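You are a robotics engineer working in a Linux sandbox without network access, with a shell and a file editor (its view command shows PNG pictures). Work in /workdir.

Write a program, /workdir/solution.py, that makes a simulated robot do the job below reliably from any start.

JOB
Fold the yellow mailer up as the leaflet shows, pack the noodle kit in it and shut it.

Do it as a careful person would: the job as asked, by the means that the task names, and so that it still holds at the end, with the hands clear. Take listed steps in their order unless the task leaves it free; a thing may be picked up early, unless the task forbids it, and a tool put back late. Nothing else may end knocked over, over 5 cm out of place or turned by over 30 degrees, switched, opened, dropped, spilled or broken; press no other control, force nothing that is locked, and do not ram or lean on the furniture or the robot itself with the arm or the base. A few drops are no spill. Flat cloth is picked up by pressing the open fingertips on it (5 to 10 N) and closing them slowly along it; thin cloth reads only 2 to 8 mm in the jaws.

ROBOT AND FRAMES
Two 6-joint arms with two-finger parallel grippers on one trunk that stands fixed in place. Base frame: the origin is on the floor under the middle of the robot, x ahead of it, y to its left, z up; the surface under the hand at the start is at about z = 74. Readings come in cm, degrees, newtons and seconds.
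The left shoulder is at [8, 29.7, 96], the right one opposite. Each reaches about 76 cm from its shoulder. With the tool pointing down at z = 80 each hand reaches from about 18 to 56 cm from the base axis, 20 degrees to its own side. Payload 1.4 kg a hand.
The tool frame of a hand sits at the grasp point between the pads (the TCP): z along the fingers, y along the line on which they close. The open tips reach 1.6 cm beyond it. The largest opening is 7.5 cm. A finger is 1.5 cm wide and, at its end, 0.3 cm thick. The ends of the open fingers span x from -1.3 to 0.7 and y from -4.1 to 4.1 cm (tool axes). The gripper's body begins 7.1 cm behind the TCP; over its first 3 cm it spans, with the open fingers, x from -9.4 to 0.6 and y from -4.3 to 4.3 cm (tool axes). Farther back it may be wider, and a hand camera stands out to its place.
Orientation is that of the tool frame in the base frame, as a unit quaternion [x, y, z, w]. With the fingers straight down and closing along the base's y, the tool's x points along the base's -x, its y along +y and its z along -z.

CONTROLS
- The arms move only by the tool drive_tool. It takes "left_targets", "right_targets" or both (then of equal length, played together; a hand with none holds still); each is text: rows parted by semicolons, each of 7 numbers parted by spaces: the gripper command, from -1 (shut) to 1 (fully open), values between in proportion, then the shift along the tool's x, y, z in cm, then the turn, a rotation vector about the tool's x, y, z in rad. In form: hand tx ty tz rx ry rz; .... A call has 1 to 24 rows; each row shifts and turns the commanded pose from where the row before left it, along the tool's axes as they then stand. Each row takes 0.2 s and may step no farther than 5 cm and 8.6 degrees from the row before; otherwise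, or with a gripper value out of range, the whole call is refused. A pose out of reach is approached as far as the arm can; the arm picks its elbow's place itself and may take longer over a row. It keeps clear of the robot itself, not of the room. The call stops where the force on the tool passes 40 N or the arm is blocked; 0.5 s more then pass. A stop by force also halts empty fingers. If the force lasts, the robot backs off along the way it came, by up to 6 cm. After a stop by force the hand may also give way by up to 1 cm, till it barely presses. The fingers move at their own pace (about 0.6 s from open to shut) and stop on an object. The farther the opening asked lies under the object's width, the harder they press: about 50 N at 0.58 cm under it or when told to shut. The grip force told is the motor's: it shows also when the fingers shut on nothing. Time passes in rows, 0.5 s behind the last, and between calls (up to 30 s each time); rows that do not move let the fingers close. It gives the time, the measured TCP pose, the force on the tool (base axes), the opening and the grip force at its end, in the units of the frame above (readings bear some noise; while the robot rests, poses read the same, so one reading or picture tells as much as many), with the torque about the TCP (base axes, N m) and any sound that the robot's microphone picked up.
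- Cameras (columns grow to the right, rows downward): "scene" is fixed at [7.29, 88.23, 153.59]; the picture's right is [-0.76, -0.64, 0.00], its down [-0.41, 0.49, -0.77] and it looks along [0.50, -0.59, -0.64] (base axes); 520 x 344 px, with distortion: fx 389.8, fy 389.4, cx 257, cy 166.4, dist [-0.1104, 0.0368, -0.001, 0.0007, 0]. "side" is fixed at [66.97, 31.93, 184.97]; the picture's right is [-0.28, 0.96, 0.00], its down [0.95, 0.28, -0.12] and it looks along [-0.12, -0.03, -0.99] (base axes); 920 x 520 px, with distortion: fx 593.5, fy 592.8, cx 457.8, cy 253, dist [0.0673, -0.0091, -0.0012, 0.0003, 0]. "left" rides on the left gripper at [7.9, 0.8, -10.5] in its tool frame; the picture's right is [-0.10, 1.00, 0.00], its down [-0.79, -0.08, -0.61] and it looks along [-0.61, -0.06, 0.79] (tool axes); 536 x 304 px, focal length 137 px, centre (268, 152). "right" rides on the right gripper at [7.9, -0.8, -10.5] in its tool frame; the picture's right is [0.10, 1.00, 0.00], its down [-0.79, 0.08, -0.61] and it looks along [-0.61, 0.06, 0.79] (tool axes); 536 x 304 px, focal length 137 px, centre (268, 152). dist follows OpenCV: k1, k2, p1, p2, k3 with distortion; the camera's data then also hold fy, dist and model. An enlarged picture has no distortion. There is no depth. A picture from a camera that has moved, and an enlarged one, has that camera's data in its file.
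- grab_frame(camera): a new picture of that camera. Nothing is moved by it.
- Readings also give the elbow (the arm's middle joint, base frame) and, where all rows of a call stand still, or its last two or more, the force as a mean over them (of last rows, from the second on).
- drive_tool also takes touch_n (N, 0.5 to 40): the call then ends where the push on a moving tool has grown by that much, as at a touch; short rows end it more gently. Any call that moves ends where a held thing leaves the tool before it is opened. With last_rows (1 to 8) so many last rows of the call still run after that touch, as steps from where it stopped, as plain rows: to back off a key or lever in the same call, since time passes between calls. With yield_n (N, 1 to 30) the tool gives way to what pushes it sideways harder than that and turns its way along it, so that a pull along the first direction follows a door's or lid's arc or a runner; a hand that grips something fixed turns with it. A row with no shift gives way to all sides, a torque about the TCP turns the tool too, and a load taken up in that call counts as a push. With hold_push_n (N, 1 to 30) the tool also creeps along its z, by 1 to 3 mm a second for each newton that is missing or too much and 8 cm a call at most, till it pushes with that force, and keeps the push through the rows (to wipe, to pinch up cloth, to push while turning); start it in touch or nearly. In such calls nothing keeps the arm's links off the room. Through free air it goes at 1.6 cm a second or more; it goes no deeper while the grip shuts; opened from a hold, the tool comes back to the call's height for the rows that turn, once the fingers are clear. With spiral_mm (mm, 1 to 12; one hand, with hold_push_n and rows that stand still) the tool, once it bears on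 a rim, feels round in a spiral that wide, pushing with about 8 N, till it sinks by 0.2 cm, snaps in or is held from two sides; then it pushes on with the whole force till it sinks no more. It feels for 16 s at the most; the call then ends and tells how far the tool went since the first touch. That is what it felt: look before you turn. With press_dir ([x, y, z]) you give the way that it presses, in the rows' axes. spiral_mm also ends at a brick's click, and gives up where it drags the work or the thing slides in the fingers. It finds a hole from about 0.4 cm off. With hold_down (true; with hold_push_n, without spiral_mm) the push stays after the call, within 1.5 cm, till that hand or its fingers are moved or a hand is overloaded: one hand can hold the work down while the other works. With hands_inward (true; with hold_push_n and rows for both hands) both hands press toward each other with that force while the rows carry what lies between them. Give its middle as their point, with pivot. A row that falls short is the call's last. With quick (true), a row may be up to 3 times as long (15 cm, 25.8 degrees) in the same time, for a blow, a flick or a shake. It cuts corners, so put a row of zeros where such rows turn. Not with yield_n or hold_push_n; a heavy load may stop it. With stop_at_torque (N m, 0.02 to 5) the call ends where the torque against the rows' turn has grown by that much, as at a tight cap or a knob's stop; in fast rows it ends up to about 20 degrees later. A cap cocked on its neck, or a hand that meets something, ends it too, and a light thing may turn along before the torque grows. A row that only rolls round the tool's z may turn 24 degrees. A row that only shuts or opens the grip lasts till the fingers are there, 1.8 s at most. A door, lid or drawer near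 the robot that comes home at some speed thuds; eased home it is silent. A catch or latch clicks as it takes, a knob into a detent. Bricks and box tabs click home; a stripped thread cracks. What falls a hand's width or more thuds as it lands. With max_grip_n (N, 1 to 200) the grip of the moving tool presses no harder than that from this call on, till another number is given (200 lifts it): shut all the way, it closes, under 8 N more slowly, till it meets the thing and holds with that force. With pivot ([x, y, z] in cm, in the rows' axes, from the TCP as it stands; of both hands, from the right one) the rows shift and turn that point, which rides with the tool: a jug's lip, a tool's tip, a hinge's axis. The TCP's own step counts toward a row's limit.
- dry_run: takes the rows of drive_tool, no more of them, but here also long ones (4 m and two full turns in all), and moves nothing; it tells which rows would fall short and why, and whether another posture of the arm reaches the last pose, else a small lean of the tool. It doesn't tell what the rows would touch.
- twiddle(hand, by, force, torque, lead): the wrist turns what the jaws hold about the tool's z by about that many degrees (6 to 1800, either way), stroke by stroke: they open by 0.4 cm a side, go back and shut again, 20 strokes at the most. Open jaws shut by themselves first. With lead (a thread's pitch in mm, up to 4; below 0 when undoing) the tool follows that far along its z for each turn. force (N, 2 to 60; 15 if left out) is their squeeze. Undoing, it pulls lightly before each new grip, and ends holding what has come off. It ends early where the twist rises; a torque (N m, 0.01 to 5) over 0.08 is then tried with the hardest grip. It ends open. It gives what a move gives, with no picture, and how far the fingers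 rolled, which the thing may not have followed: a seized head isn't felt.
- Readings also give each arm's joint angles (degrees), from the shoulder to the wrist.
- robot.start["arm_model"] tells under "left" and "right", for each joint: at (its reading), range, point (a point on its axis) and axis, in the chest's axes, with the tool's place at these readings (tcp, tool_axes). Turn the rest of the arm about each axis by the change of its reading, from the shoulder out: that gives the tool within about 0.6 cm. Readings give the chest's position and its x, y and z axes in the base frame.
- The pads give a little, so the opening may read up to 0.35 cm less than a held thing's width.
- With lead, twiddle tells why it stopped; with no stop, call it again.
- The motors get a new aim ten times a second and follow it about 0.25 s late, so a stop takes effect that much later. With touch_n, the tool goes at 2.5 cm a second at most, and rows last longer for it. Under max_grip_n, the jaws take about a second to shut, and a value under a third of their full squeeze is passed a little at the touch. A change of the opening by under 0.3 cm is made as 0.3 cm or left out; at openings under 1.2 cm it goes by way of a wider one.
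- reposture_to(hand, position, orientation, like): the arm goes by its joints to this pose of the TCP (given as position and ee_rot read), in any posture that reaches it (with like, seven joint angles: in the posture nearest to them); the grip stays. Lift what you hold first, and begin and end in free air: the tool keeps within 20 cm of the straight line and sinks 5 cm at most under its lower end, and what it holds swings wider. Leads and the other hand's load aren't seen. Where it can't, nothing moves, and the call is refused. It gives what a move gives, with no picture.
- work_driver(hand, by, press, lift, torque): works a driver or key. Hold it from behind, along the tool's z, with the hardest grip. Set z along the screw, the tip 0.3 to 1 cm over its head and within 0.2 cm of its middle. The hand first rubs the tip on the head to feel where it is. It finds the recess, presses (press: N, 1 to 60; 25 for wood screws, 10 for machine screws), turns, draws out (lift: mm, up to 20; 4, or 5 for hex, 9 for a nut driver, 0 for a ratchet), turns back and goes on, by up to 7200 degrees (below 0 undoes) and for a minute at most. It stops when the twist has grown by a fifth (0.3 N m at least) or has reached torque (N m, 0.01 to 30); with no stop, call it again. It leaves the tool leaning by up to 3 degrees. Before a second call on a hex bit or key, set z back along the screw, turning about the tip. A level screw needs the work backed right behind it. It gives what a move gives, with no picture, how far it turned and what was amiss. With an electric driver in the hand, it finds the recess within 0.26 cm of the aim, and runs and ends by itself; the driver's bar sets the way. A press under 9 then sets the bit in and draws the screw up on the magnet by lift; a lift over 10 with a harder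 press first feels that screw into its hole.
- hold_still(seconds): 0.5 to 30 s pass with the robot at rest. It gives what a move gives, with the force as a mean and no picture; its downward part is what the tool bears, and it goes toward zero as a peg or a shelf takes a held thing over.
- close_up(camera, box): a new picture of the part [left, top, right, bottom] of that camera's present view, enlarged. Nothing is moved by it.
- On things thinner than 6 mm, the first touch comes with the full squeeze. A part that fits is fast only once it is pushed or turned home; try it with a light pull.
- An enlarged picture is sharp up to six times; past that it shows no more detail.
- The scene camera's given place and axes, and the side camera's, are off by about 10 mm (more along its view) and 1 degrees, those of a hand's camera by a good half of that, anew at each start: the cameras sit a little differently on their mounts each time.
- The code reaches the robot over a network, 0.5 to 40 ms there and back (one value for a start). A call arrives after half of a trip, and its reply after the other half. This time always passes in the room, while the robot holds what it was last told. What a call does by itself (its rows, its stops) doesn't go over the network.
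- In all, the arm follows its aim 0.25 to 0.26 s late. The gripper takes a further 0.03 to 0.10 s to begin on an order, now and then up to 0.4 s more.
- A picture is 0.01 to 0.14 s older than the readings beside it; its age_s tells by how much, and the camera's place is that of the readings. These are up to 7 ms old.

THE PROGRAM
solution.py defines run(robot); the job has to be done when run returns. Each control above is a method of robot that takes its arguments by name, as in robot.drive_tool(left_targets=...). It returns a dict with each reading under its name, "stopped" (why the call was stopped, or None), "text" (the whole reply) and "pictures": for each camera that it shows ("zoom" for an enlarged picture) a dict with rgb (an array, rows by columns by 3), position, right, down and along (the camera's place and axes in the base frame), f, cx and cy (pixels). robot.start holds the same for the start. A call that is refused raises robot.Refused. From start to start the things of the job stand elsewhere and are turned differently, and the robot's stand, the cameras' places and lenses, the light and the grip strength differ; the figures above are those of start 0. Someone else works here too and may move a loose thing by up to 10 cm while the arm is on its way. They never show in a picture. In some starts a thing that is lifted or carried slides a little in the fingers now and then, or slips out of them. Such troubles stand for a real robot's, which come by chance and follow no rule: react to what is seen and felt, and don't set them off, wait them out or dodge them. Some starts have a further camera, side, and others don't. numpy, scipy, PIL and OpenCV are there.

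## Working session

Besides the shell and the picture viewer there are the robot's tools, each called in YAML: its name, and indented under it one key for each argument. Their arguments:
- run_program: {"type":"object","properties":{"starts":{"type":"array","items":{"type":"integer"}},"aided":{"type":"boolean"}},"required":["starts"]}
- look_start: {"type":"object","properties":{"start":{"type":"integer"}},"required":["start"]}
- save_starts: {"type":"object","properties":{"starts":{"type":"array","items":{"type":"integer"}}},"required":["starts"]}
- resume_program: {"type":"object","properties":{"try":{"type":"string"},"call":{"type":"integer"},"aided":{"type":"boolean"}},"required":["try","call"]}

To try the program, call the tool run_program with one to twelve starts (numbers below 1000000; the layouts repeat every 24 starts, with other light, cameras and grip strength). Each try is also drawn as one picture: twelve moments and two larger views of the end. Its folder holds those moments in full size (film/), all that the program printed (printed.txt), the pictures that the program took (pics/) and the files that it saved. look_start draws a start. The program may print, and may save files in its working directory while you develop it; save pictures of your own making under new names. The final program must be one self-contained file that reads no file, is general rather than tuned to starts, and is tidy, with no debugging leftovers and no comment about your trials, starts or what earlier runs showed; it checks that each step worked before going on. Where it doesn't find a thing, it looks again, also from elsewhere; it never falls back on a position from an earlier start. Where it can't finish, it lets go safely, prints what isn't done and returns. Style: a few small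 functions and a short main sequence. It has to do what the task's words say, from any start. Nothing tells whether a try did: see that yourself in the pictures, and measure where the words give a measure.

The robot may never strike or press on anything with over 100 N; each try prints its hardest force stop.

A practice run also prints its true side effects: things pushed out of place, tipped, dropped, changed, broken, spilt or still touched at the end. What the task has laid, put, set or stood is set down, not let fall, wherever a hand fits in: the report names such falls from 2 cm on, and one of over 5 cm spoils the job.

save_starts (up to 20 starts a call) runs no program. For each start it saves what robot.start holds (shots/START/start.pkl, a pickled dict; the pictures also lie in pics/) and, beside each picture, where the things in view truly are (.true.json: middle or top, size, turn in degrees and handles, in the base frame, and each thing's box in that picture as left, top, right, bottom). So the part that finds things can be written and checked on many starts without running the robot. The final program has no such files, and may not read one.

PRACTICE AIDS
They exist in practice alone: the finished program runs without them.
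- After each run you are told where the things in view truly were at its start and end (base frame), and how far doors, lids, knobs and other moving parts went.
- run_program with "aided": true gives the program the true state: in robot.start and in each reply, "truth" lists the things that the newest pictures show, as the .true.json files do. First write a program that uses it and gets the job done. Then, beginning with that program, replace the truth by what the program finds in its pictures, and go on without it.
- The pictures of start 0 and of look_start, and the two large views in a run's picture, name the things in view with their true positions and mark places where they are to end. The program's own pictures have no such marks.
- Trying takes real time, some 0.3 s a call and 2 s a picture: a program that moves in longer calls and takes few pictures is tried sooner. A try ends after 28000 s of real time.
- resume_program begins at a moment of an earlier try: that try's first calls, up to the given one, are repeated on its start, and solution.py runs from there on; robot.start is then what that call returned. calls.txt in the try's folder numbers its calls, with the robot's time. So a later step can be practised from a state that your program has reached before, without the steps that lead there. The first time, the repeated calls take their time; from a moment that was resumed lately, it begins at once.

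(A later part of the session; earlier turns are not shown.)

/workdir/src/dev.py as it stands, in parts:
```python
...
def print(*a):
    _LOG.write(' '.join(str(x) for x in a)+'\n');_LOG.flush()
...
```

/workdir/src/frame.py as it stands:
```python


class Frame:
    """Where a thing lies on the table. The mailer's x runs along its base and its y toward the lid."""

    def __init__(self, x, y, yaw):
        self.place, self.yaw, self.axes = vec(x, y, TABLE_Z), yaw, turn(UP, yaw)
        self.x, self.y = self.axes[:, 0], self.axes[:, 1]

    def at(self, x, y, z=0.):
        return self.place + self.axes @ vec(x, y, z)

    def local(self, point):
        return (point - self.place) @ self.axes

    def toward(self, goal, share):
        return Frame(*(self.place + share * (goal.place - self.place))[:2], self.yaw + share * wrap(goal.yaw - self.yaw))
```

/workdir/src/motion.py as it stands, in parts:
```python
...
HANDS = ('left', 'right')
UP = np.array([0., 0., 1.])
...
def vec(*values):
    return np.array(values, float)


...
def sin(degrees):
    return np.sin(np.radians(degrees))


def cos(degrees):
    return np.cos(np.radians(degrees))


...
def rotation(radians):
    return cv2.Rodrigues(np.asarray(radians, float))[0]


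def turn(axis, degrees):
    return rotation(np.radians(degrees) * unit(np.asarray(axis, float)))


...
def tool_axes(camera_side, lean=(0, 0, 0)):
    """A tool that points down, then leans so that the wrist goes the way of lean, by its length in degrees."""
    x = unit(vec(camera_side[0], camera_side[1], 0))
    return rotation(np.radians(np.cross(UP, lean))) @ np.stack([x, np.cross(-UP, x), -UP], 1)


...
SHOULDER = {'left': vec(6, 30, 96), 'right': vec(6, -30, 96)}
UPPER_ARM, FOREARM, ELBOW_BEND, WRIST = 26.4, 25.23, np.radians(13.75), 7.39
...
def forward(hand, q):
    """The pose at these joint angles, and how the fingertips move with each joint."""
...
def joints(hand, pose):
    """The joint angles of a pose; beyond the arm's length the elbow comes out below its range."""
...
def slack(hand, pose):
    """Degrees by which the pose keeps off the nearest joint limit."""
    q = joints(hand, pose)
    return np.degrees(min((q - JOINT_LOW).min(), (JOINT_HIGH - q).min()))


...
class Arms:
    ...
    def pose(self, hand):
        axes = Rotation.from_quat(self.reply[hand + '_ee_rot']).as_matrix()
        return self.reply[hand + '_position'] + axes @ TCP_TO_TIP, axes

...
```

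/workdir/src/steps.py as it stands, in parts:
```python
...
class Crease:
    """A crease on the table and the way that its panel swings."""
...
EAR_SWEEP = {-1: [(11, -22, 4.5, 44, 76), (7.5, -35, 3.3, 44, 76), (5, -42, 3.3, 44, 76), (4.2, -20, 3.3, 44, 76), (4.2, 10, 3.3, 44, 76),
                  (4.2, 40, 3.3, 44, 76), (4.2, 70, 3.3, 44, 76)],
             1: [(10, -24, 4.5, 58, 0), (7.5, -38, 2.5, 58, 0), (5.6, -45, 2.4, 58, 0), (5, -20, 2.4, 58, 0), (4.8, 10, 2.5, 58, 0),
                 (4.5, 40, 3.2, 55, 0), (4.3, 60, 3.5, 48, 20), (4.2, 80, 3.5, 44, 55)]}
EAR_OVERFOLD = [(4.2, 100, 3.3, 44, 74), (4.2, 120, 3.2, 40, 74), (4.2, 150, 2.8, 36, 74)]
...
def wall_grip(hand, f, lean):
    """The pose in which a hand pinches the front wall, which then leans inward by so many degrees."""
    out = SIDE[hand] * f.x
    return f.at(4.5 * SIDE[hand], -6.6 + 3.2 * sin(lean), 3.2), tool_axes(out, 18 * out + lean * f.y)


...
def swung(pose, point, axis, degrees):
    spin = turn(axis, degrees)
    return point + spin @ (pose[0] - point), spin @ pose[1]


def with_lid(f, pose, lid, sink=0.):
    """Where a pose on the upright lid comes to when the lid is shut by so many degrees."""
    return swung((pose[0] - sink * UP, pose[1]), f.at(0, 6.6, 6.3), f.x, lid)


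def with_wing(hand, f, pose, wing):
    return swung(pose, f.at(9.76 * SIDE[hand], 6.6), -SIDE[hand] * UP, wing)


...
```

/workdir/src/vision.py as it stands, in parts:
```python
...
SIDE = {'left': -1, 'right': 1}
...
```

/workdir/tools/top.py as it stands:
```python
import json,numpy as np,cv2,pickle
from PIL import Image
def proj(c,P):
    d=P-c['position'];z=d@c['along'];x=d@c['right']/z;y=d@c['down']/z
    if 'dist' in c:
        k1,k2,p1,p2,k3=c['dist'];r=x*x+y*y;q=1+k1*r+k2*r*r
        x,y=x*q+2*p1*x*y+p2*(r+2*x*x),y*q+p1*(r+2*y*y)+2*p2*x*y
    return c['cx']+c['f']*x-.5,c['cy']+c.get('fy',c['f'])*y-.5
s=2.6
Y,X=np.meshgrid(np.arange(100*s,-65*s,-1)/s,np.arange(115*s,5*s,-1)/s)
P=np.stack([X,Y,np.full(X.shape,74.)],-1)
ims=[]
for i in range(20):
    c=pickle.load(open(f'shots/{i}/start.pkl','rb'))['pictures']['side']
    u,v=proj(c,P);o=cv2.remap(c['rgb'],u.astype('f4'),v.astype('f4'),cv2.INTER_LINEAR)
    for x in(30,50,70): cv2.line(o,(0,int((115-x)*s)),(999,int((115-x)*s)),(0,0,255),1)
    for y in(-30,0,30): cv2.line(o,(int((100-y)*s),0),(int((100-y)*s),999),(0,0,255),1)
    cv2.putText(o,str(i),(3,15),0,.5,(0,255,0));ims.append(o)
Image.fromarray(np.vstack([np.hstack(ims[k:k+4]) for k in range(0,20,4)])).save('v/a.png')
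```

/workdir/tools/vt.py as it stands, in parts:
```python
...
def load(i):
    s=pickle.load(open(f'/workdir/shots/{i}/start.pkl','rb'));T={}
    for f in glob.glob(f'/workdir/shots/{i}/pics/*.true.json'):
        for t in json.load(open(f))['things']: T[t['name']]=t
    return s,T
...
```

```bash
cd /workdir; cat > tools/calfit.py <<'E'
exec(open('/workdir/tools/vt.py').read())
out=pickle.load(open('/workdir/v/cal.pkl','rb'))
def chain(hand,q):
    swing = rotation(q[0] * UP)
    shoulder = SHOULDER[hand] + 2 * swing[:, 0]
    elbow = shoulder + UPPER_ARM * swing @ vec(np.sin(q[1]), 0, np.cos(q[1]))
    fore = q[1] + q[2] - ELBOW_BEND
    pitch_joint = elbow + FOREARM * swing @ vec(np.sin(fore), 0, np.cos(fore))
    pitched = swing @ rotation([0, q[1:4].sum(), 0])
    wrist = pitch_joint + WRIST * pitched[:, 2]
    axes = pitched @ rotation([q[4], 0, 0]) @ rotation([0, 0, q[5]])
    points = np.array([SHOULDER[hand], shoulder, elbow, pitch_joint, wrist, wrist])
    hinges = np.array([UP] + 3 * [swing[:, 1]] + [pitched[:, 0], axes[:, 2]])
    return points,hinges,axes
def torques(hand,q,com=(0,0,7)):
    P,H,A=chain(hand,q)
    masses=[(1,1.0,(P[1]+P[2])/2),(2,.8,(P[2]+P[3])/2),(3,.4,P[3]),(4,.35,P[4]),(5,.8,P[4]+A@vec(*com))]
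    return np.array([sum(m*9.8*H[j]@np.cross(c-P[j],-UP)/100 for k,m,c in masses if k>=j) for j in range(6)])
def prep(i,h):
    R=[]
    for r in out[i]:
        if r[0]==h and r[5]>.9:
            q=joints(h,r[1]);P,H,A=chain(h,q);tip=r[1][0]
            dR=r[4]@r[7].T;e=np.r_[r[3]+dR@(tip-r[6])-tip,Rotation.from_matrix(dR).as_rotvec()]
            J=np.vstack([np.cross(H,tip-P).T,H.T])
            M=np.zeros((6,6));M[:3,:3]=A;M[:3,3:]=np.cross(A.T,tip-r[6]).T;M[3:,3:]=A
            R.append((e,J,M,torques(h,q),q,tip))
    return R
W=vec(*[1/.15]*3,*[1/np.radians(.3)]*3)
def solve(R,feat,prior,show=None):
    A=np.vstack([feat(r)*W[:,None] for r in R]);b=np.concatenate([r[0]*W for r in R]);w=np.ones(len(b))
    for _ in range(6):
        x=np.linalg.lstsq(np.vstack([A*w[:,None],np.diag(1/prior)]),np.r_[b*w,np.zeros(len(prior))],rcond=None)[0]
        res=(b-A@x).reshape(-1,6);w=np.repeat(1/np.sqrt(1+(res**2).mean(1)/2),6)
    res=res/W;res[:,3:]=np.degrees(res[:,3:])
    return x,res
D=np.radians(1)
E
cat > t.py <<'E'
exec(open('tools/calfit.py').read())
for name,feat,prior in [('offs',lambda r:np.c_[r[1]*D,r[2]*vec(1,1,1,D,D,D)],vec(*[3]*6,.5,.5,.5,.6,.6,.6)),
    ('offs+tau',lambda r:np.c_[r[1]*D,r[2]*vec(1,1,1,D,D,D),(r[1]*r[3]*D)[:,1:5]],vec(*[3]*6,.5,.5,.5,.6,.6,.6,*[2]*4)),
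    ('offs+tau+base',lambda r:np.c_[r[1]*D,r[2]*vec(1,1,1,D,D,D),(r[1]*r[3]*D)[:,1:5],np.eye(6)[:,:3]],vec(*[3]*6,.5,.5,.5,.6,.6,.6,*[2]*4,2,2,2))]:
  print(name)
  for i in out:
    for h in HANDS:
        x,res=solve(prep(i,h),feat,prior);print(i,h[0],x[:6].round(1),x[6:12].round(1),x[12:].round(2),'res',1.48*np.median(abs(res),0))
E
python3 t.py
```

```text
offs
10 l [ 0.6  3.1 -3.9  4.7 -1.5  2.6] [-0.2 -0.8  0.2 -0.  -0.5  0.4] [] res [0.33 0.4  0.15 0.24 0.36 0.27]
10 r [-1.1  2.8 -3.5  4.5  1.   1.6] [-0.   0.3  0.7  0.2 -0.3 -0. ] [] res [0.34 0.24 0.28 0.45 0.36 0.26]
16 l [-1.3 -2.6  4.5 -5.3 -0.8 -1.4] [ 0.2 -0.  -0.3 -0.1 -0.5 -0.1] [] res [0.32 0.37 0.27 0.3  0.41 0.24]
16 r [-1.  -0.   0.7 -0.2 -2.  -1.8] [ 0.9 -0.5 -0.7 -0.4 -0.3  0.1] [] res [0.09 0.11 0.16 0.29 0.3  0.26]
9 l [ 1.2  0.7 -0.5  0.9  2.6  4. ] [-0.7 -0.   0.2 -0.1 -0.6  0.2] [] res [0.22 0.28 0.16 0.32 0.4  0.24]
9 r [-1.5  3.6 -4.8  6.7  0.4 -1.7] [ 1.2 -0.4 -1.4  0.4 -0.5 -0. ] [] res [0.42 0.39 0.21 0.41 0.57 0.34]
17 l [ 1.5  3.  -3.4  4.1  1.   1.5] [-0.8 -0.2  0.2  0.4  0.1  0.1] [] res [0.29 0.3  0.11 0.12 0.34 0.27]
17 r [ 1.2 -1.4  2.9 -3.9  1.8  1.3] [-0.5 -0.1 -0.2  0.5 -0.1  0.1] [] res [0.25 0.28 0.33 0.3  0.43 0.31]
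offs+tau
10 l [ 0.6  3.6 -3.   4.7 -1.5  2.7] [-0.3 -0.8  0.4 -0.1 -0.5  0.4] [-0.06 -0.22  1.26 -0.5 ] res [0.21 0.29 0.11 0.31 0.27 0.21]
10 r [-1.   3.9 -4.4  4.5  1.1  1.7] [-0.   0.2  0.7  0.2 -0.3  0. ] [-0.13  0.13  0.84 -1.01] res [0.3  0.27 0.11 0.41 0.27 0.27]
16 l [-1.3 -4.7  2.3 -4.8 -0.9 -1.5] [ 0.2 -0.  -0.1 -0.  -0.5 -0.1] [ 0.2   0.46 -0.29  1.4 ] res [0.23 0.27 0.1  0.46 0.4  0.24]
16 r [-1.  -1.   0.6 -0.1 -2.  -1.8] [ 0.9 -0.5 -0.6 -0.3 -0.3  0.1] [0.08 0.04 0.56 0.65] res [0.09 0.12 0.17 0.3  0.22 0.29]
9 l [1.3 0.9 0.2 0.9 2.6 4. ] [-0.7 -0.   0.2 -0.2 -0.6  0.2] [-0.03 -0.17  0.93 -0.38] res [0.17 0.25 0.1  0.27 0.45 0.23]
9 r [-1.5  4.6 -5.1  6.6  0.4 -1.7] [ 1.2 -0.4 -1.4  0.5 -0.5 -0. ] [-0.12  0.02  0.89 -0.72] res [0.23 0.32 0.21 0.48 0.41 0.35]
17 l [ 1.5  3.4 -1.5  4.1  1.   1.5] [-0.8 -0.2  0.2  0.4  0.2  0.1] [-0.03 -0.44  1.27 -1.05] res [0.18 0.29 0.05 0.28 0.32 0.27]
17 r [ 1.1 -3.2  2.4 -3.7  1.7  1.3] [-0.6 -0.1 -0.   0.5 -0.   0.1] [ 0.17  0.14 -0.08  0.99] res [0.13 0.28 0.23 0.36 0.42 0.23]
offs+tau+base
10 l [-0.3 -1.7  0.5  3.6 -1.6  1.9] [-0.5 -0.7  0.2 -0.1 -0.4  0.3] [ 0.11  0.12  0.55  0.3   1.8  -0.38 -0.54] res [0.12 0.08 0.06 0.14 0.12 0.16]
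10 r [ 0.1 -0.3 -0.2  3.4  1.2  2.6] [-0.2  0.   0.6  0.1 -0.4  0.1] [ 0.02  0.13  0.58 -0.17  1.63 -0.06 -0.25] res [0.04 0.11 0.11 0.18 0.2  0.21]
16 l [-0.7 -1.  -0.  -3.2 -0.7 -0.9] [ 0.3 -0.1  0.2 -0.1 -0.5 -0. ] [ 0.07 -0.01  0.51  0.77 -1.48  0.34  0.07] res [0.1  0.1  0.11 0.3  0.26 0.19]
16 r [-1.3 -1.1  0.5  0.2 -2.  -2.1] [ 0.9 -0.5 -0.6 -0.3 -0.3  0.1] [ 0.09  0.    0.6   0.45 -0.17  0.15 -0.17] res [0.11 0.12 0.17 0.21 0.18 0.32]
9 l [ 0.3 -0.5  0.7  0.3  2.5  3.1] [-0.8  0.   0.2 -0.1 -0.5  0.1] [0.01 0.1  0.5  0.14 0.81 0.38 0.11] res [0.13 0.08 0.11 0.28 0.24 0.19]
9 r [-0.5 -0.4 -0.2  5.4  0.5 -0.8] [ 1.3 -0.3 -1.4  0.4 -0.5  0. ] [ 0.07  0.03  0.65  0.44  1.89  0.37 -0.17] res [0.1  0.1  0.14 0.18 0.13 0.24]
17 l [-0.3 -1.6  1.3  3.   0.9 -0. ] [-0.9 -0.1  0.4  0.5  0.2  0. ] [ 0.13 -0.04  0.28 -0.21  1.9   0.41 -0.34] res [0.06 0.07 0.05 0.11 0.13 0.12]
17 r [-0.1 -0.3 -0.5 -3.4  1.7  0.2] [-0.6  0.   0.2  0.5  0.1  0. ] [ 0.06  0.24  0.42  0.25 -1.22  0.32  0.47] res [0.1  0.07 0.16 0.17 0.23 0.23]
```

```bash
cd /workdir; ls -ld --time-style=full-iso solution.py runs/090_* runs/089* | cut -c30-; cat > t.py <<'E'
exec(open('tools/calfit.py').read())
sets=[(i,h,prep(i,h)) for i in out for h in HANDS]
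own=lambda r:np.c_[r[1]*D,r[2]*vec(1,1,1,D,D,D),np.eye(6)[:,:3]]
P0=vec(1,1,1,4,2,2,.8,.5,.9,.5,.5,.5,2,1,1)
for name,com in [('lin',lambda r:(r[1]*r[3]*D)[:,1:6]),('lin+sign',lambda r:np.c_[(r[1]*r[3]*D)[:,1:6],(r[1]*np.tanh(r[3]/.15)*D)[:,3:5]])]:
    R=[r+(k,) for k,(i,h,S) in enumerate(sets) for r in S];n=len(sets)
    def feat(r):
        A=np.zeros((6,15*n));A[:,15*r[-1]:15*r[-1]+15]=own(r);return np.c_[A,com(r)]
    nc=com(R[0]).shape[1]
    x,res=solve(R,feat,np.r_[np.tile(P0,n),[2]*nc]);print(name,x[15*n:].round(3),'res',1.48*np.median(abs(res),0),res.std(0))
    if name=='lin':
        for k,(i,h,S) in enumerate(sets): print(i,h[0],x[15*k:15*k+15].round(1))
        T=np.array([r[3] for r in R]);print('tau',T.mean(0),T.std(0))
E
python3 t.py
```

```text
6 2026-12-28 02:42:59.785706111 +0000 runs/089_start10
6 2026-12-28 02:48:16.705719479 +0000 runs/090_start10
6 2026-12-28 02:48:18.137719539 +0000 runs/090_start16
6 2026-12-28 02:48:20.725719648 +0000 runs/090_start17
6 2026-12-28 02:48:15.717719437 +0000 runs/090_start9
6 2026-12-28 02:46:07.005714008 +0000 solution.py
lin [ 0.05  0.09  0.54  0.31 -0.  ] res [0.09 0.09 0.1  0.21 0.2  0.2 ] [0.1  0.1  0.11 0.24 0.22 0.2 ]
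10 l [-0.3 -0.7  0.3  3.4 -1.6  1.9 -0.5 -0.7  0.3 -0.  -0.4  0.3  1.7 -0.3 -0.3]
10 r [ 0.1 -0.7  0.1  3.5  1.1  2.5 -0.2  0.   0.6  0.1 -0.4  0.2  1.7 -0.  -0.3]
16 l [-0.6 -0.6 -0.5 -3.4 -0.7 -0.9  0.3 -0.1  0.2 -0.1 -0.5 -0.  -1.5  0.3  0.2]
16 r [-1.3 -0.5 -0.  -0.  -2.  -2.   0.9 -0.5 -0.6 -0.3 -0.3 -0.  -0.2  0.1 -0.1]
9 l [ 0.2 -0.9  0.7  0.5  2.5  3.  -0.8  0.1  0.3 -0.  -0.5  0.2  0.8  0.4  0. ]
9 r [-0.5 -0.2 -0.5  5.3  0.5 -0.8  1.3 -0.3 -1.4  0.4 -0.5  0.   1.9  0.4 -0.2]
17 l [-0.2 -0.3  0.4  2.7  1.   0.  -0.9 -0.1  0.5  0.4  0.2  0.   1.7  0.5  0.1]
17 r [-0.1 -0.2  0.1 -3.3  1.7  0.2 -0.6  0.   0.2  0.5  0.1  0.  -1.2  0.3  0.5]
tau [0.   8.32 4.63 0.2  0.01 0.  ] [0.   1.67 0.33 0.32 0.16 0.  ]
lin+sign [ 0.05  0.07  0.38 -0.12  0.    0.08  0.11] res [0.09 0.1  0.11 0.2  0.2  0.2 ] [0.1  0.1  0.11 0.25 0.22 0.2 ]
```

```bash
cd /workdir; python3 tools/top.py; python3 - <<'E'
exec(open('tools/vt.py').read())
for i in range(20):
    s,T=load(i);m=T['yellow mailer'];k=T['noodle kit'];l=T.get('leaflet',{})
    print(i,m['centre'],m['yaw'],'kit',k['centre'][:2],k['yaw'],'lf',l.get('centre',[])[:2],'ch',s['chest position'][2],np.round(s['left_position']),np.round(s['right_position']))
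E
```

```text
0 [39.9, 20.8, 74.1] -85.0 kit [71.5, -6.4] 150.0 lf [] ch 95.99 [30. 25. 95.] [27. -2. 95.]
1 [51.2, 14.7, 74.1] 30.0 kit [54.0, -11.8] -44.0 lf [] ch 95.99 [35. 24. 99.] [ 28. -43.  98.]
2 [46.1, 30.6, 74.1] 26.0 kit [48.4, -11.9] -155.0 lf [] ch 96.0 [26. 29. 95.] [ 31. -37.  95.]
3 [38.8, 31.9, 74.1] -113.0 kit [38.3, 3.0] -150.0 lf [] ch 96.01 [27. 32. 95.] [ 32. -35.  97.]
4 [47.4, 7.8, 74.1] 137.0 kit [34.3, -27.0] 46.0 lf [] ch 95.99 [36. 17. 95.] [ 29. -16. 100.]
5 [47.0, 17.9, 74.1] -79.0 kit [55.2, -10.6] 151.0 lf [] ch 96.02 [ 32.  23. 101.] [ 29. -41.  97.]
6 [43.7, 12.8, 74.1] -121.0 kit [40.1, -17.8] 86.0 lf [] ch 96.01 [ 30.  14. 102.] [ 35. -49.  95.]
7 [45.9, 27.1, 74.1] -62.0 kit [55.8, -16.2] -62.0 lf [] ch 96.01 [ 28.  28. 102.] [ 30. -39.  95.]
8 [46.5, 18.0, 74.1] -129.0 kit [46.7, -17.4] 162.0 lf [] ch 95.99 [ 34.  26. 101.] [ 36. -47.  95.]
9 [35.9, 21.6, 74.1] -93.0 kit [43.6, -23.1] 57.0 lf [] ch 96.0 [36. 29. 98.] [33. -7. 95.]
10 [37.1, 2.7, 74.1] -106.0 kit [67.0, -23.2] 130.0 lf [] ch 95.99 [32. 11. 98.] [ 37. -21.  95.]
11 [44.4, 31.5, 74.1] -133.0 kit [50.0, -8.9] 174.0 lf [] ch 95.99 [ 26.  30. 101.] [ 31. -36.  95.]
12 [47.0, 31.4, 74.1] 19.0 kit [46.6, -10.5] 66.0 lf [] ch 95.99 [32. 31. 99.] [ 31. -37.  95.]
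13 [43.5, 24.5, 74.1] 21.0 kit [43.0, -21.6] -56.0 lf [] ch 95.99 [28. 28. 95.] [27. -4. 95.]
14 [46.1, 30.4, 74.1] -142.0 kit [44.3, -13.4] -52.0 lf [] ch 95.99 [29. 32. 95.] [27. -0. 95.]
15 [38.1, 33.1, 74.1] -91.0 kit [50.4, 0.4] 103.0 lf [] ch 96.0 [34. 37. 95.] [ 31. -35.  95.]
16 [40.9, 16.6, 74.1] -71.0 kit [43.7, -33.7] 136.0 lf [] ch 96.0 [ 31.  13. 101.] [ 27. -44.  97.]
17 [37.7, 4.2, 74.1] -75.0 kit [39.2, -22.9] 86.0 lf [] ch 96.0 [32.  9. 95.] [ 36. -17.  95.]
18 [41.1, 21.1, 74.1] -108.0 kit [53.3, -15.8] -18.0 lf [] ch 96.0 [34. 27. 95.] [ 29. -40.  98.]
19 [42.7, 20.5, 74.1] -60.0 kit [64.4, -8.4] 161.0 lf [] ch 95.99 [ 30.  25. 103.] [ 38. -44.  95.]
```

View /workdir/v/a.png

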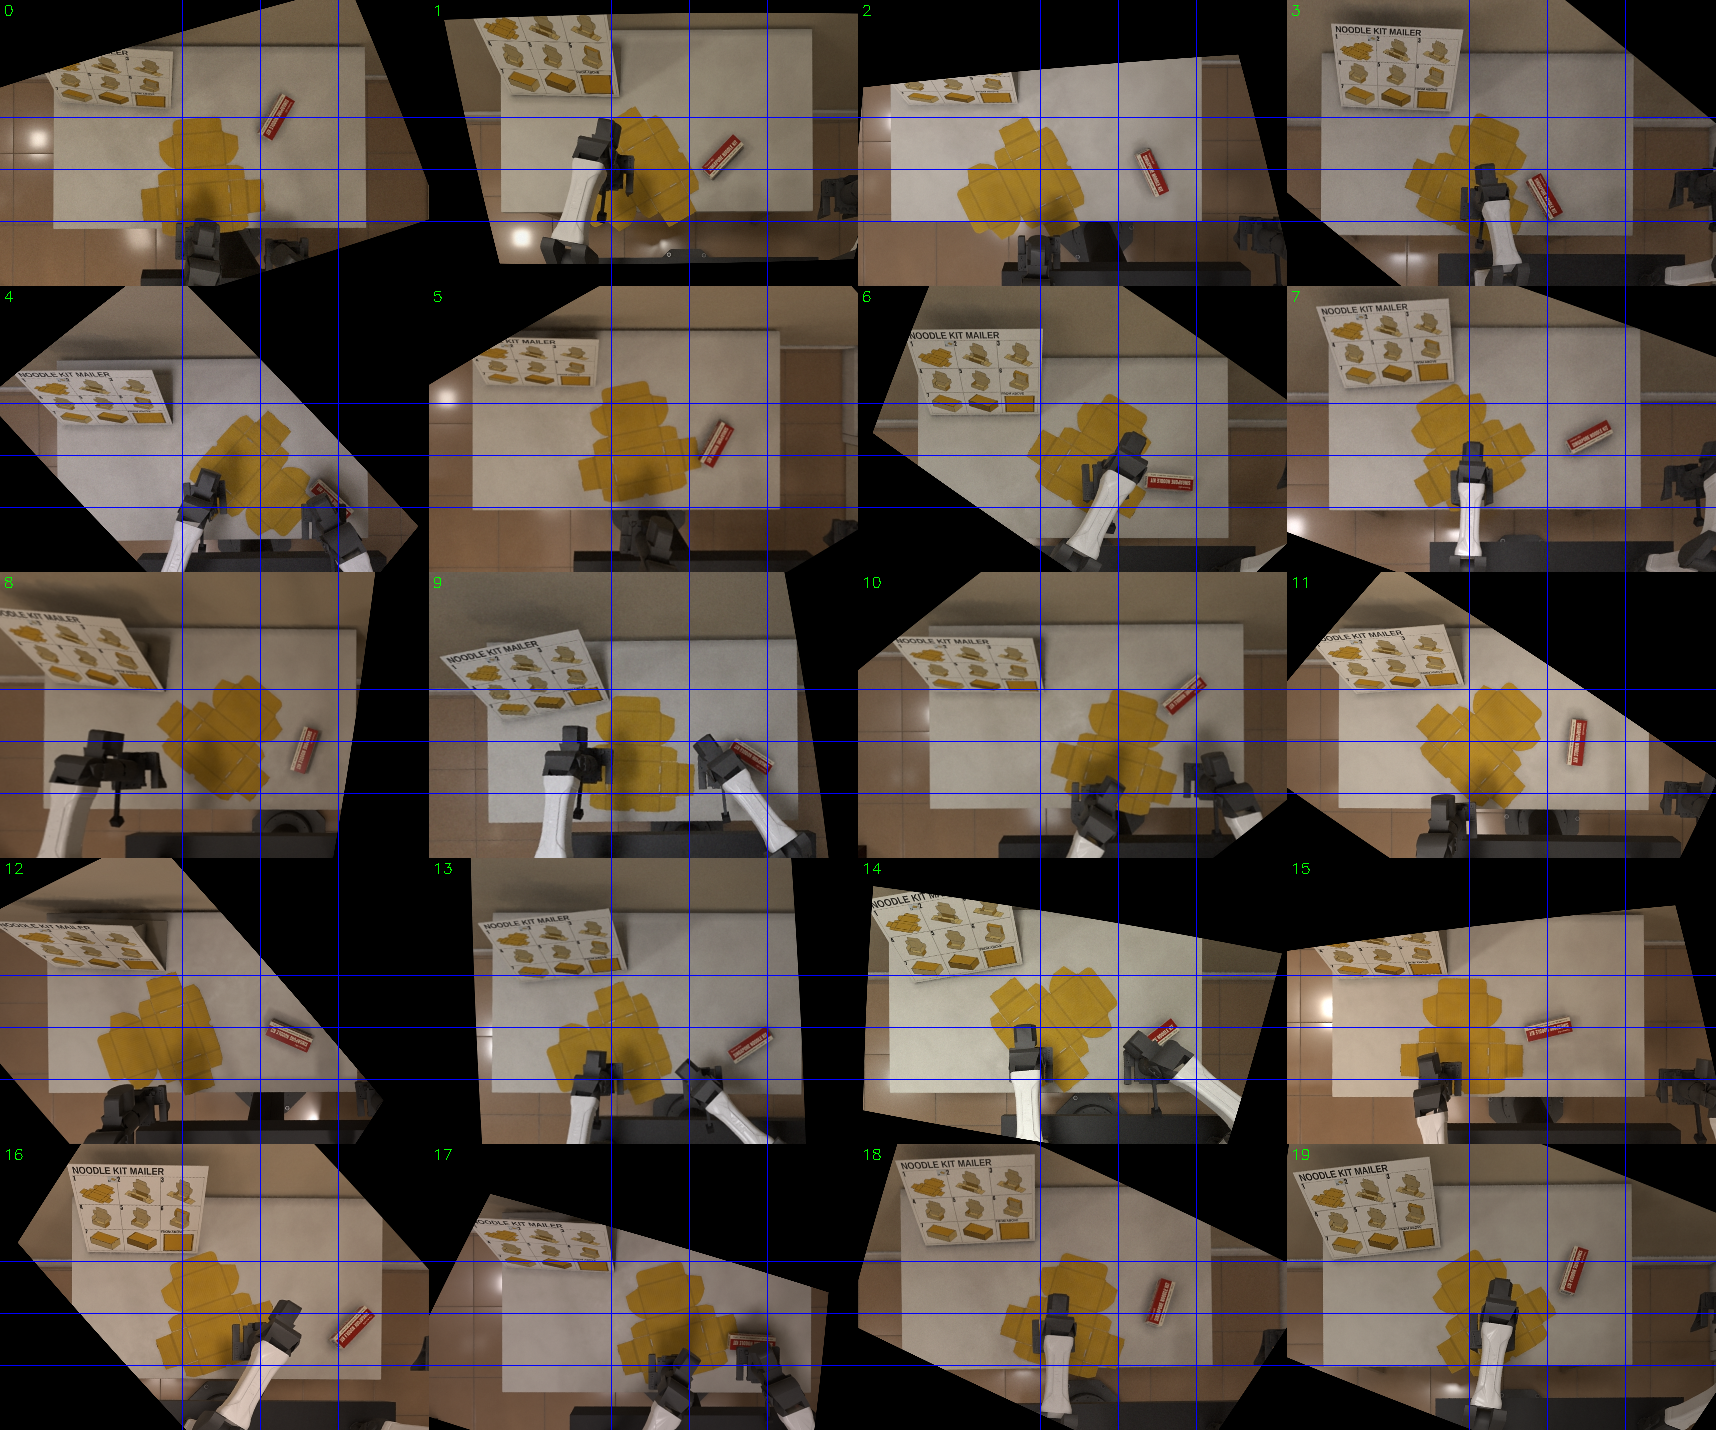

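```bash
cd /workdir; cat > t.py <<'E'
exec(open('tools/calfit.py').read())
def angles(*a,**k): pass
exec(open('src/steps.py').read())
own=lambda r:np.c_[r[1]*D,r[2]*vec(1,1,1,D,D,D),np.eye(6)[:,:3]]
P0=vec(1,1,1,4,2,2,.8,.5,.9,.5,.5,.5,2,1,1)
C={}
def err(h,pose,x):
    t,a=forward(h,joints(h,pose)+np.radians(x[:6]))[0];return t+x[12:]-pose[0],np.degrees(Rotation.from_matrix(a@pose[1].T).as_rotvec())
for i in out:
  for h in HANDS:
    x,res=solve(prep(i,h),own,P0);C[i,h]=x
    print(i,h[0],'res',res.std(0),*[err(h,(vec(px,-SIDE[h]*py,z),tool_axes((-1,0))),x)[0].round(1) for px,py,z in((40,10,76),(35,25,80),(30,25,95))])
def show(tag,h,f,pose):
    e,r=err(h,pose,C[10,h]);print('%-22s'%tag,h[0],(e@f.axes).round(1),(r@f.axes).round(0),'slack %.0f'%slack(h,pose))
f=Frame(41,0,0);c=Crease(f.at(0,6.6),-f.y)
show('pry back','left',f,(c.at(26,0),tool_axes(c.along,3*c.along+3*c.inward)))
for r,a,l in((22,10,68),(4.7,70,70),(4.7,143,26)): show('back %s %s'%(a,l),'left',f,(c.at(r,a),c.axes(l)))
c=Crease(f.at(4.5,-6.6),f.y)
show('pry front','right',f,(c.at(8,0),tool_axes(c.along,3*c.along+3*c.inward)))
for r,a,l in((4.8,18,63),(4.7,85,55),(4.7,143,24)): show('front %s %s'%(a,l),'right',f,(c.at(r,a),c.axes(l)))
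f=Frame(41,0,-93)
for h in HANDS:
    side=SIDE[h];out_=side*f.x
    show('wall grip',h,f,wall_grip(h,f,0))
    for end in(-1,1):
        at = lambda r, a, z, lean, roll: (f.at(side * (10.3 + r * cos(a)), end * (6.9 - r * sin(a)), z),tool_axes(-side * f.x * sin(roll) - f.y * cos(roll), lean * side * f.x - (5 + 2 * end + 12 * cos(roll)) * f.y))
        for row in(EAR_SWEEP[end][2],EAR_OVERFOLD[2]): show('ear %d %s'%(end,row[1]),h,f,at(*row))
    c=Crease(f.at(10.6*side,-2),-out_)
    show('pry side',h,f,(c.at(14,0),tool_axes(c.along,3*c.along+3*c.inward)))
    for p,l in((c.at(10,8),64),(c.at(6,90),62),(c.at(3,100),41),(c.at(2,90),0)): show('fork %d'%l,h,f,(p,c.axes(l)))
    for w in(0,100): show('wing %d'%w,h,f,with_wing(h,f,(f.at(13*side,6.3,14.8),tool_axes(out_,48*out_)),w))
    show('press',h,f,(f.at(7*side,5,14.5),tool_axes(out_,52*out_)))
for t,l in((12,0),(110,-25)): show('tuck %d'%t,'right',f,with_lid(f, swung((f.at(1, 6.6, 21.3), tool_axes(f.x, 28 * f.x)), f.at(0, 6.6, 19.25), f.x, t), l))
for y,z,l in((3,18,0),(-3,9,42),(-6,7,0)): show('shut %d'%l,'right',f,(f.at(1,y,z),turn(f.x,l)@tool_axes(f.x,25*f.x)))
pickle.dump(C,open('v/C.pkl','wb'))
E
python3 t.py
```

```text
10 l res [0.11 0.11 0.08 0.15 0.23 0.19] [ 0.1  1.  -0.2] [-0.2  0.5 -0.1] [-0.1  0.6 -0.2]
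10 r res [0.09 0.11 0.11 0.24 0.24 0.17] [ 0.2 -0.9 -0.2] [-0.1 -0.4 -0.1] [ 0.  -0.5 -0.2]
16 l res [0.1  0.13 0.09 0.41 0.23 0.19] [-0.2 -0.6  0. ] [ 0.  -0.1  0. ] [ 0. -0.  0.]
16 r res [0.11 0.1  0.14 0.22 0.34 0.3 ] [-0.3 -0.3 -0.2] [-0.5 -0.1 -0.2] [-0.4  0.  -0.2]
9 l res [0.11 0.09 0.1  0.26 0.25 0.18] [-0.2  0.4 -0. ] [-0.1  0.1 -0.1] [ 0.   0.1 -0.2]
9 r res [0.11 0.09 0.14 0.26 0.24 0.22] [-0.1 -1.2 -0. ] [-0.4 -0.4  0.1] [-0.3 -0.5  0.2]
17 l res [0.08 0.12 0.08 0.1  0.18 0.17] [-0.1  0.9 -0.1] [-0.1  0.4 -0.1] [ 0.1  0.4 -0.1]
17 r res [0.1  0.1  0.16 0.28 0.25 0.18] [-0.   0.2 -0.2] [-0.1 -0.1 -0.1] [ 0.1 -0.1 -0.1]
pry back               l [-0.3  0.1 -0.1] [ 1.  4. -2.] slack 56
back 10 68             l [ 0.3 -0.7 -0.3] [ 0.  3. -2.] slack 21
back 70 70             l [ 0.8 -0.1 -1.3] [2. 2. 0.] slack 28
back 143 26            l [ 0.2  1.  -1.2] [ 4.  2. -1.] slack 65
pry front              r [ 0.1 -0.7 -0.2] [-2.  3. -2.] slack 41
front 18 63            r [ 0.6 -0.1 -0.8] [-1.  6. -2.] slack 30
front 85 55            r [ 0.5 -0.3 -1. ] [-1.  6. -2.] slack 41
front 143 24           r [ 0.2 -0.8 -0.9] [-2.  4. -3.] slack 72
wall grip              l [-1.3  0.4 -0.6] [-2.  4. -2.] slack 60
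ear -1 -42             l [ 0.1 -0.1 -0.8] [-3.  1. -2.] slack 35
ear -1 150             l [-0.4 -0.  -1.1] [-2.  3. -1.] slack 26
ear 1 -45              l [ 0.1  0.4 -1.2] [-2.  2. -1.] slack 31
ear 1 150              l [-0.3  0.  -1.2] [-3.  3. -1.] slack 28
pry side               l [-0.5 -0.3 -0.1] [-4.  2. -2.] slack 55
fork 64                l [ 0.4  0.3 -0.7] [-3.  1. -1.] slack 23
fork 62                l [ 0.   0.5 -1.2] [-2.  2. -0.] slack 30
fork 41                l [-0.4  0.1 -1.2] [-2.  3. -1.] slack 50
fork 0                 l [-1.2  0.  -0.5] [-3.  4. -2.] slack 64
wing 0                 l [-0.2  0.1 -0.9] [-2.  2. -1.] slack 31
wing 100               l [-1.2  0.4 -1.1] [-3.  5. -1.] slack 56
press                  l [-0.4  0.3 -1.1] [-2.  2. -1.] slack 38
wall grip              r [ 1.5  0.3 -0.6] [-3. -4. -3.] slack 62
ear -1 -42             r [ 0.2  0.5 -0.8] [-5. -1. -2.] slack 25
ear -1 150             r [ 0.6  0.6 -1.1] [-5. -2. -2.] slack 17
ear 1 -45              r [-0.   0.5 -0.8] [-6. -0. -2.] slack 33
ear 1 150              r [ 0.5  0.5 -1.1] [-5. -2. -2.] slack 21
pry side               r [ 0.5 -0.1 -0.2] [-3. -2. -2.] slack 58
fork 64                r [-0.3  0.5 -0.4] [-6.  0. -1.] slack 24
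fork 62                r [ 0.1  0.7 -0.9] [-6. -1. -2.] slack 34
fork 41                r [ 0.4  0.3 -0.9] [-5. -1. -2.] slack 43
fork 0                 r [ 1.1  0.3 -0.5] [-2. -2. -3.] slack 64
wing 0                 r [ 0.5 -0.1 -0.9] [-5. -2. -2.] slack 41
wing 100               r [ 1.   0.7 -1. ] [-2. -1. -2.] slack 52
press                  r [ 0.6  0.1 -1.1] [-5. -2. -2.] slack 40
tuck 12                r [ 1.1  0.3 -1.1] [-4. -3. -3.] slack 35
tuck 110               r [ 0.5  1.4 -2.1] [-4. -1. -1.] slack 15
shut 0                 r [ 1.2  0.2 -0.8] [-3. -3. -2.] slack 26
shut 42                r [ 1.4  0.8 -1.4] [-2. -2. -2.] slack 41
shut 0                 r [ 1.4  0.4 -0.8] [-3. -4. -3.] slack 61
```

```bash
cd /workdir; sed -n '/^def main/,$p' runs/075_start10/solution.py; cut -c1-150 runs/075_start10/log.txt | tail -32; sed -n '/^def main/,$p' runs/066_start10/solution.py;  sed -n '/^def main/,$p' runs/061_start10/solution.py
```

```text
def main(robot):
    arms=Arms(robot);f=angles(arms,'start',hands=HANDS,full=True);hand='right'
    tip,axes=arms.pose(hand);arms.aim[hand]=(tip+.8*f.x,axes);arms.gap[hand]=0
    A=lambda t:(LAST.update(RWT=0,RIW=0),angles(arms,t,hands=[hand],cam=hand))
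    p=arms.aim[hand]
    arms.move({hand:[p]*5});A('wait')
    arms.move({hand:[(tip,axes)]*5});A('relax')
    arms.move({hand:[(tip,axes)]*5},max_grip_n=12);A('12N')
    arms.move({hand:[(tip,axes)]*5},max_grip_n=7);A('7N')
    for d in (.3,.6,.9,1.2):
        arms.move({hand:[(tip-d*UP,axes)]});A('down %s'%d)
    arms.move({hand:[(tip-d*UP,axes)]*5},max_grip_n=4);A('4N')
    arms.move({hand:[(tip-1.6*UP,axes)]*2});A('down')
    peek(arms,'left',f.at(10,-3,0),20);peek(arms,'side',f.at(10,0,0),30);peek(arms,'scene',f.at(10,0,0),20)
#1 start: M(41.7, 0.1, 74.2, -96.0, 0) BW=88 FW=91 LIW=96 LLW=4 LOW=90 LWT=83 RBE=90 RFE=90 RIW=109 ROW=90 RWT=71  | l tip(-4.5 -7.2 3.0) aim(-4.5 -7.
#3 wait: LBE=90 RIW=109 RWT=71  | r tip(9.4 -2.0 2.1) aim(10.2 -2.0 2.1) F(2 -2 -0) w0.65
#5 relax: M(41.8, 0.2, 74.3, -96.0, 1) RIW=109 RWT=72  | r tip(9.2 -2.1 2.3) aim(9.5 -2.1 2.1) F(6 -2 3) w0.67
#7 12N: RIW=109 RWT=72  | r tip(9.2 -2.1 2.3) aim(9.5 -2.1 2.1) F(5 -2 3) w0.67
#9 7N: RIW=109 RWT=72  | r tip(9.2 -2.1 2.3) aim(9.5 -2.1 2.1) F(5 -1 3) w0.67
#11 down 0.3: RIW=108 RWT=72  | r tip(9.2 -2.1 2.2) aim(9.5 -2.1 1.8) F(8 -5 7) w0.68
#13 down 0.6: M(41.8, 0.2, 74.2, -96.0, 0) RIW=107 RWT=73  | r tip(9.2 -2.1 2.0) aim(9.5 -2.1 1.5) F(8 -3 8) w0.72
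#15 down 0.9: RIW=97 RWT=83  | r tip(9.4 -2.1 1.7) aim(9.6 -2.2 1.2) F(0 -0 10) w0.80
  !#16  heard: click, click
#17 down 1.2: RIW=93 RWT=87  | r tip(9.3 -2.1 1.5) aim(9.6 -2.2 0.9) F(1 -0 12) w0.82
#19 4N: RIW=93 RWT=87  | r tip(9.3 -2.1 1.3) aim(9.6 -2.2 0.9) F(1 -1 8) w0.82
#21 down: RIW=93 RWT=87  | r tip(9.4 -2.1 1.0) aim(9.6 -2.2 0.5) F(0 -1 8) w0.82
def main(robot):
    arms=Arms(robot);f=angles(arms,'start',hands=HANDS,full=True)
    tip,axes=arms.pose('right');held=(tip+.2*UP,axes);sync(arms);brace(arms,'right',held);f=angles(arms,'braced',hands=['right'])
    fold_ear(arms,'left',f,1)
    stand_lid(arms,"left",f)
    crease_side(arms,'left',f)
    raise_side(arms,'left',f)
    f=angles(arms,'raised',full=True)
    roll_over(arms,'left',f)
    angles(arms,'end',full=True);arms.call('grab_frame',camera='scene')
def main(robot):
    arms=Arms(robot);f=angles(arms,'start',hands=HANDS,full=True)
    touch=fold_back_wall(arms,f);f=true_frame()
    fold_front_wall(arms,f,touch);f=angles(arms,'walls',full=True)
    held=slide_by_wall(arms,f,Frame(40,0,-90))
    brace(arms,'left',held);f=angles(arms,'braced',hands=['left'])
    for end in (-1,1): fold_ear(arms,'right',f,end)
    release(arms,'left',held);arms.park('left');f=angles(arms,'right ears',full=True)
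    held=wall_grip('right',f,-2);pinch(arms,'right',held);brace(arms,'right',held);f=angles(arms,'braced',hands=['right'])
    for end in (-1,1): fold_ear(arms,'left',f,end)
    stand_lid(arms,"left",f)
    crease_side(arms,'left',f)
    raise_side(arms,'left',f)
    angles(arms,'end',full=True);arms.call('grab_frame',camera='scene')
```

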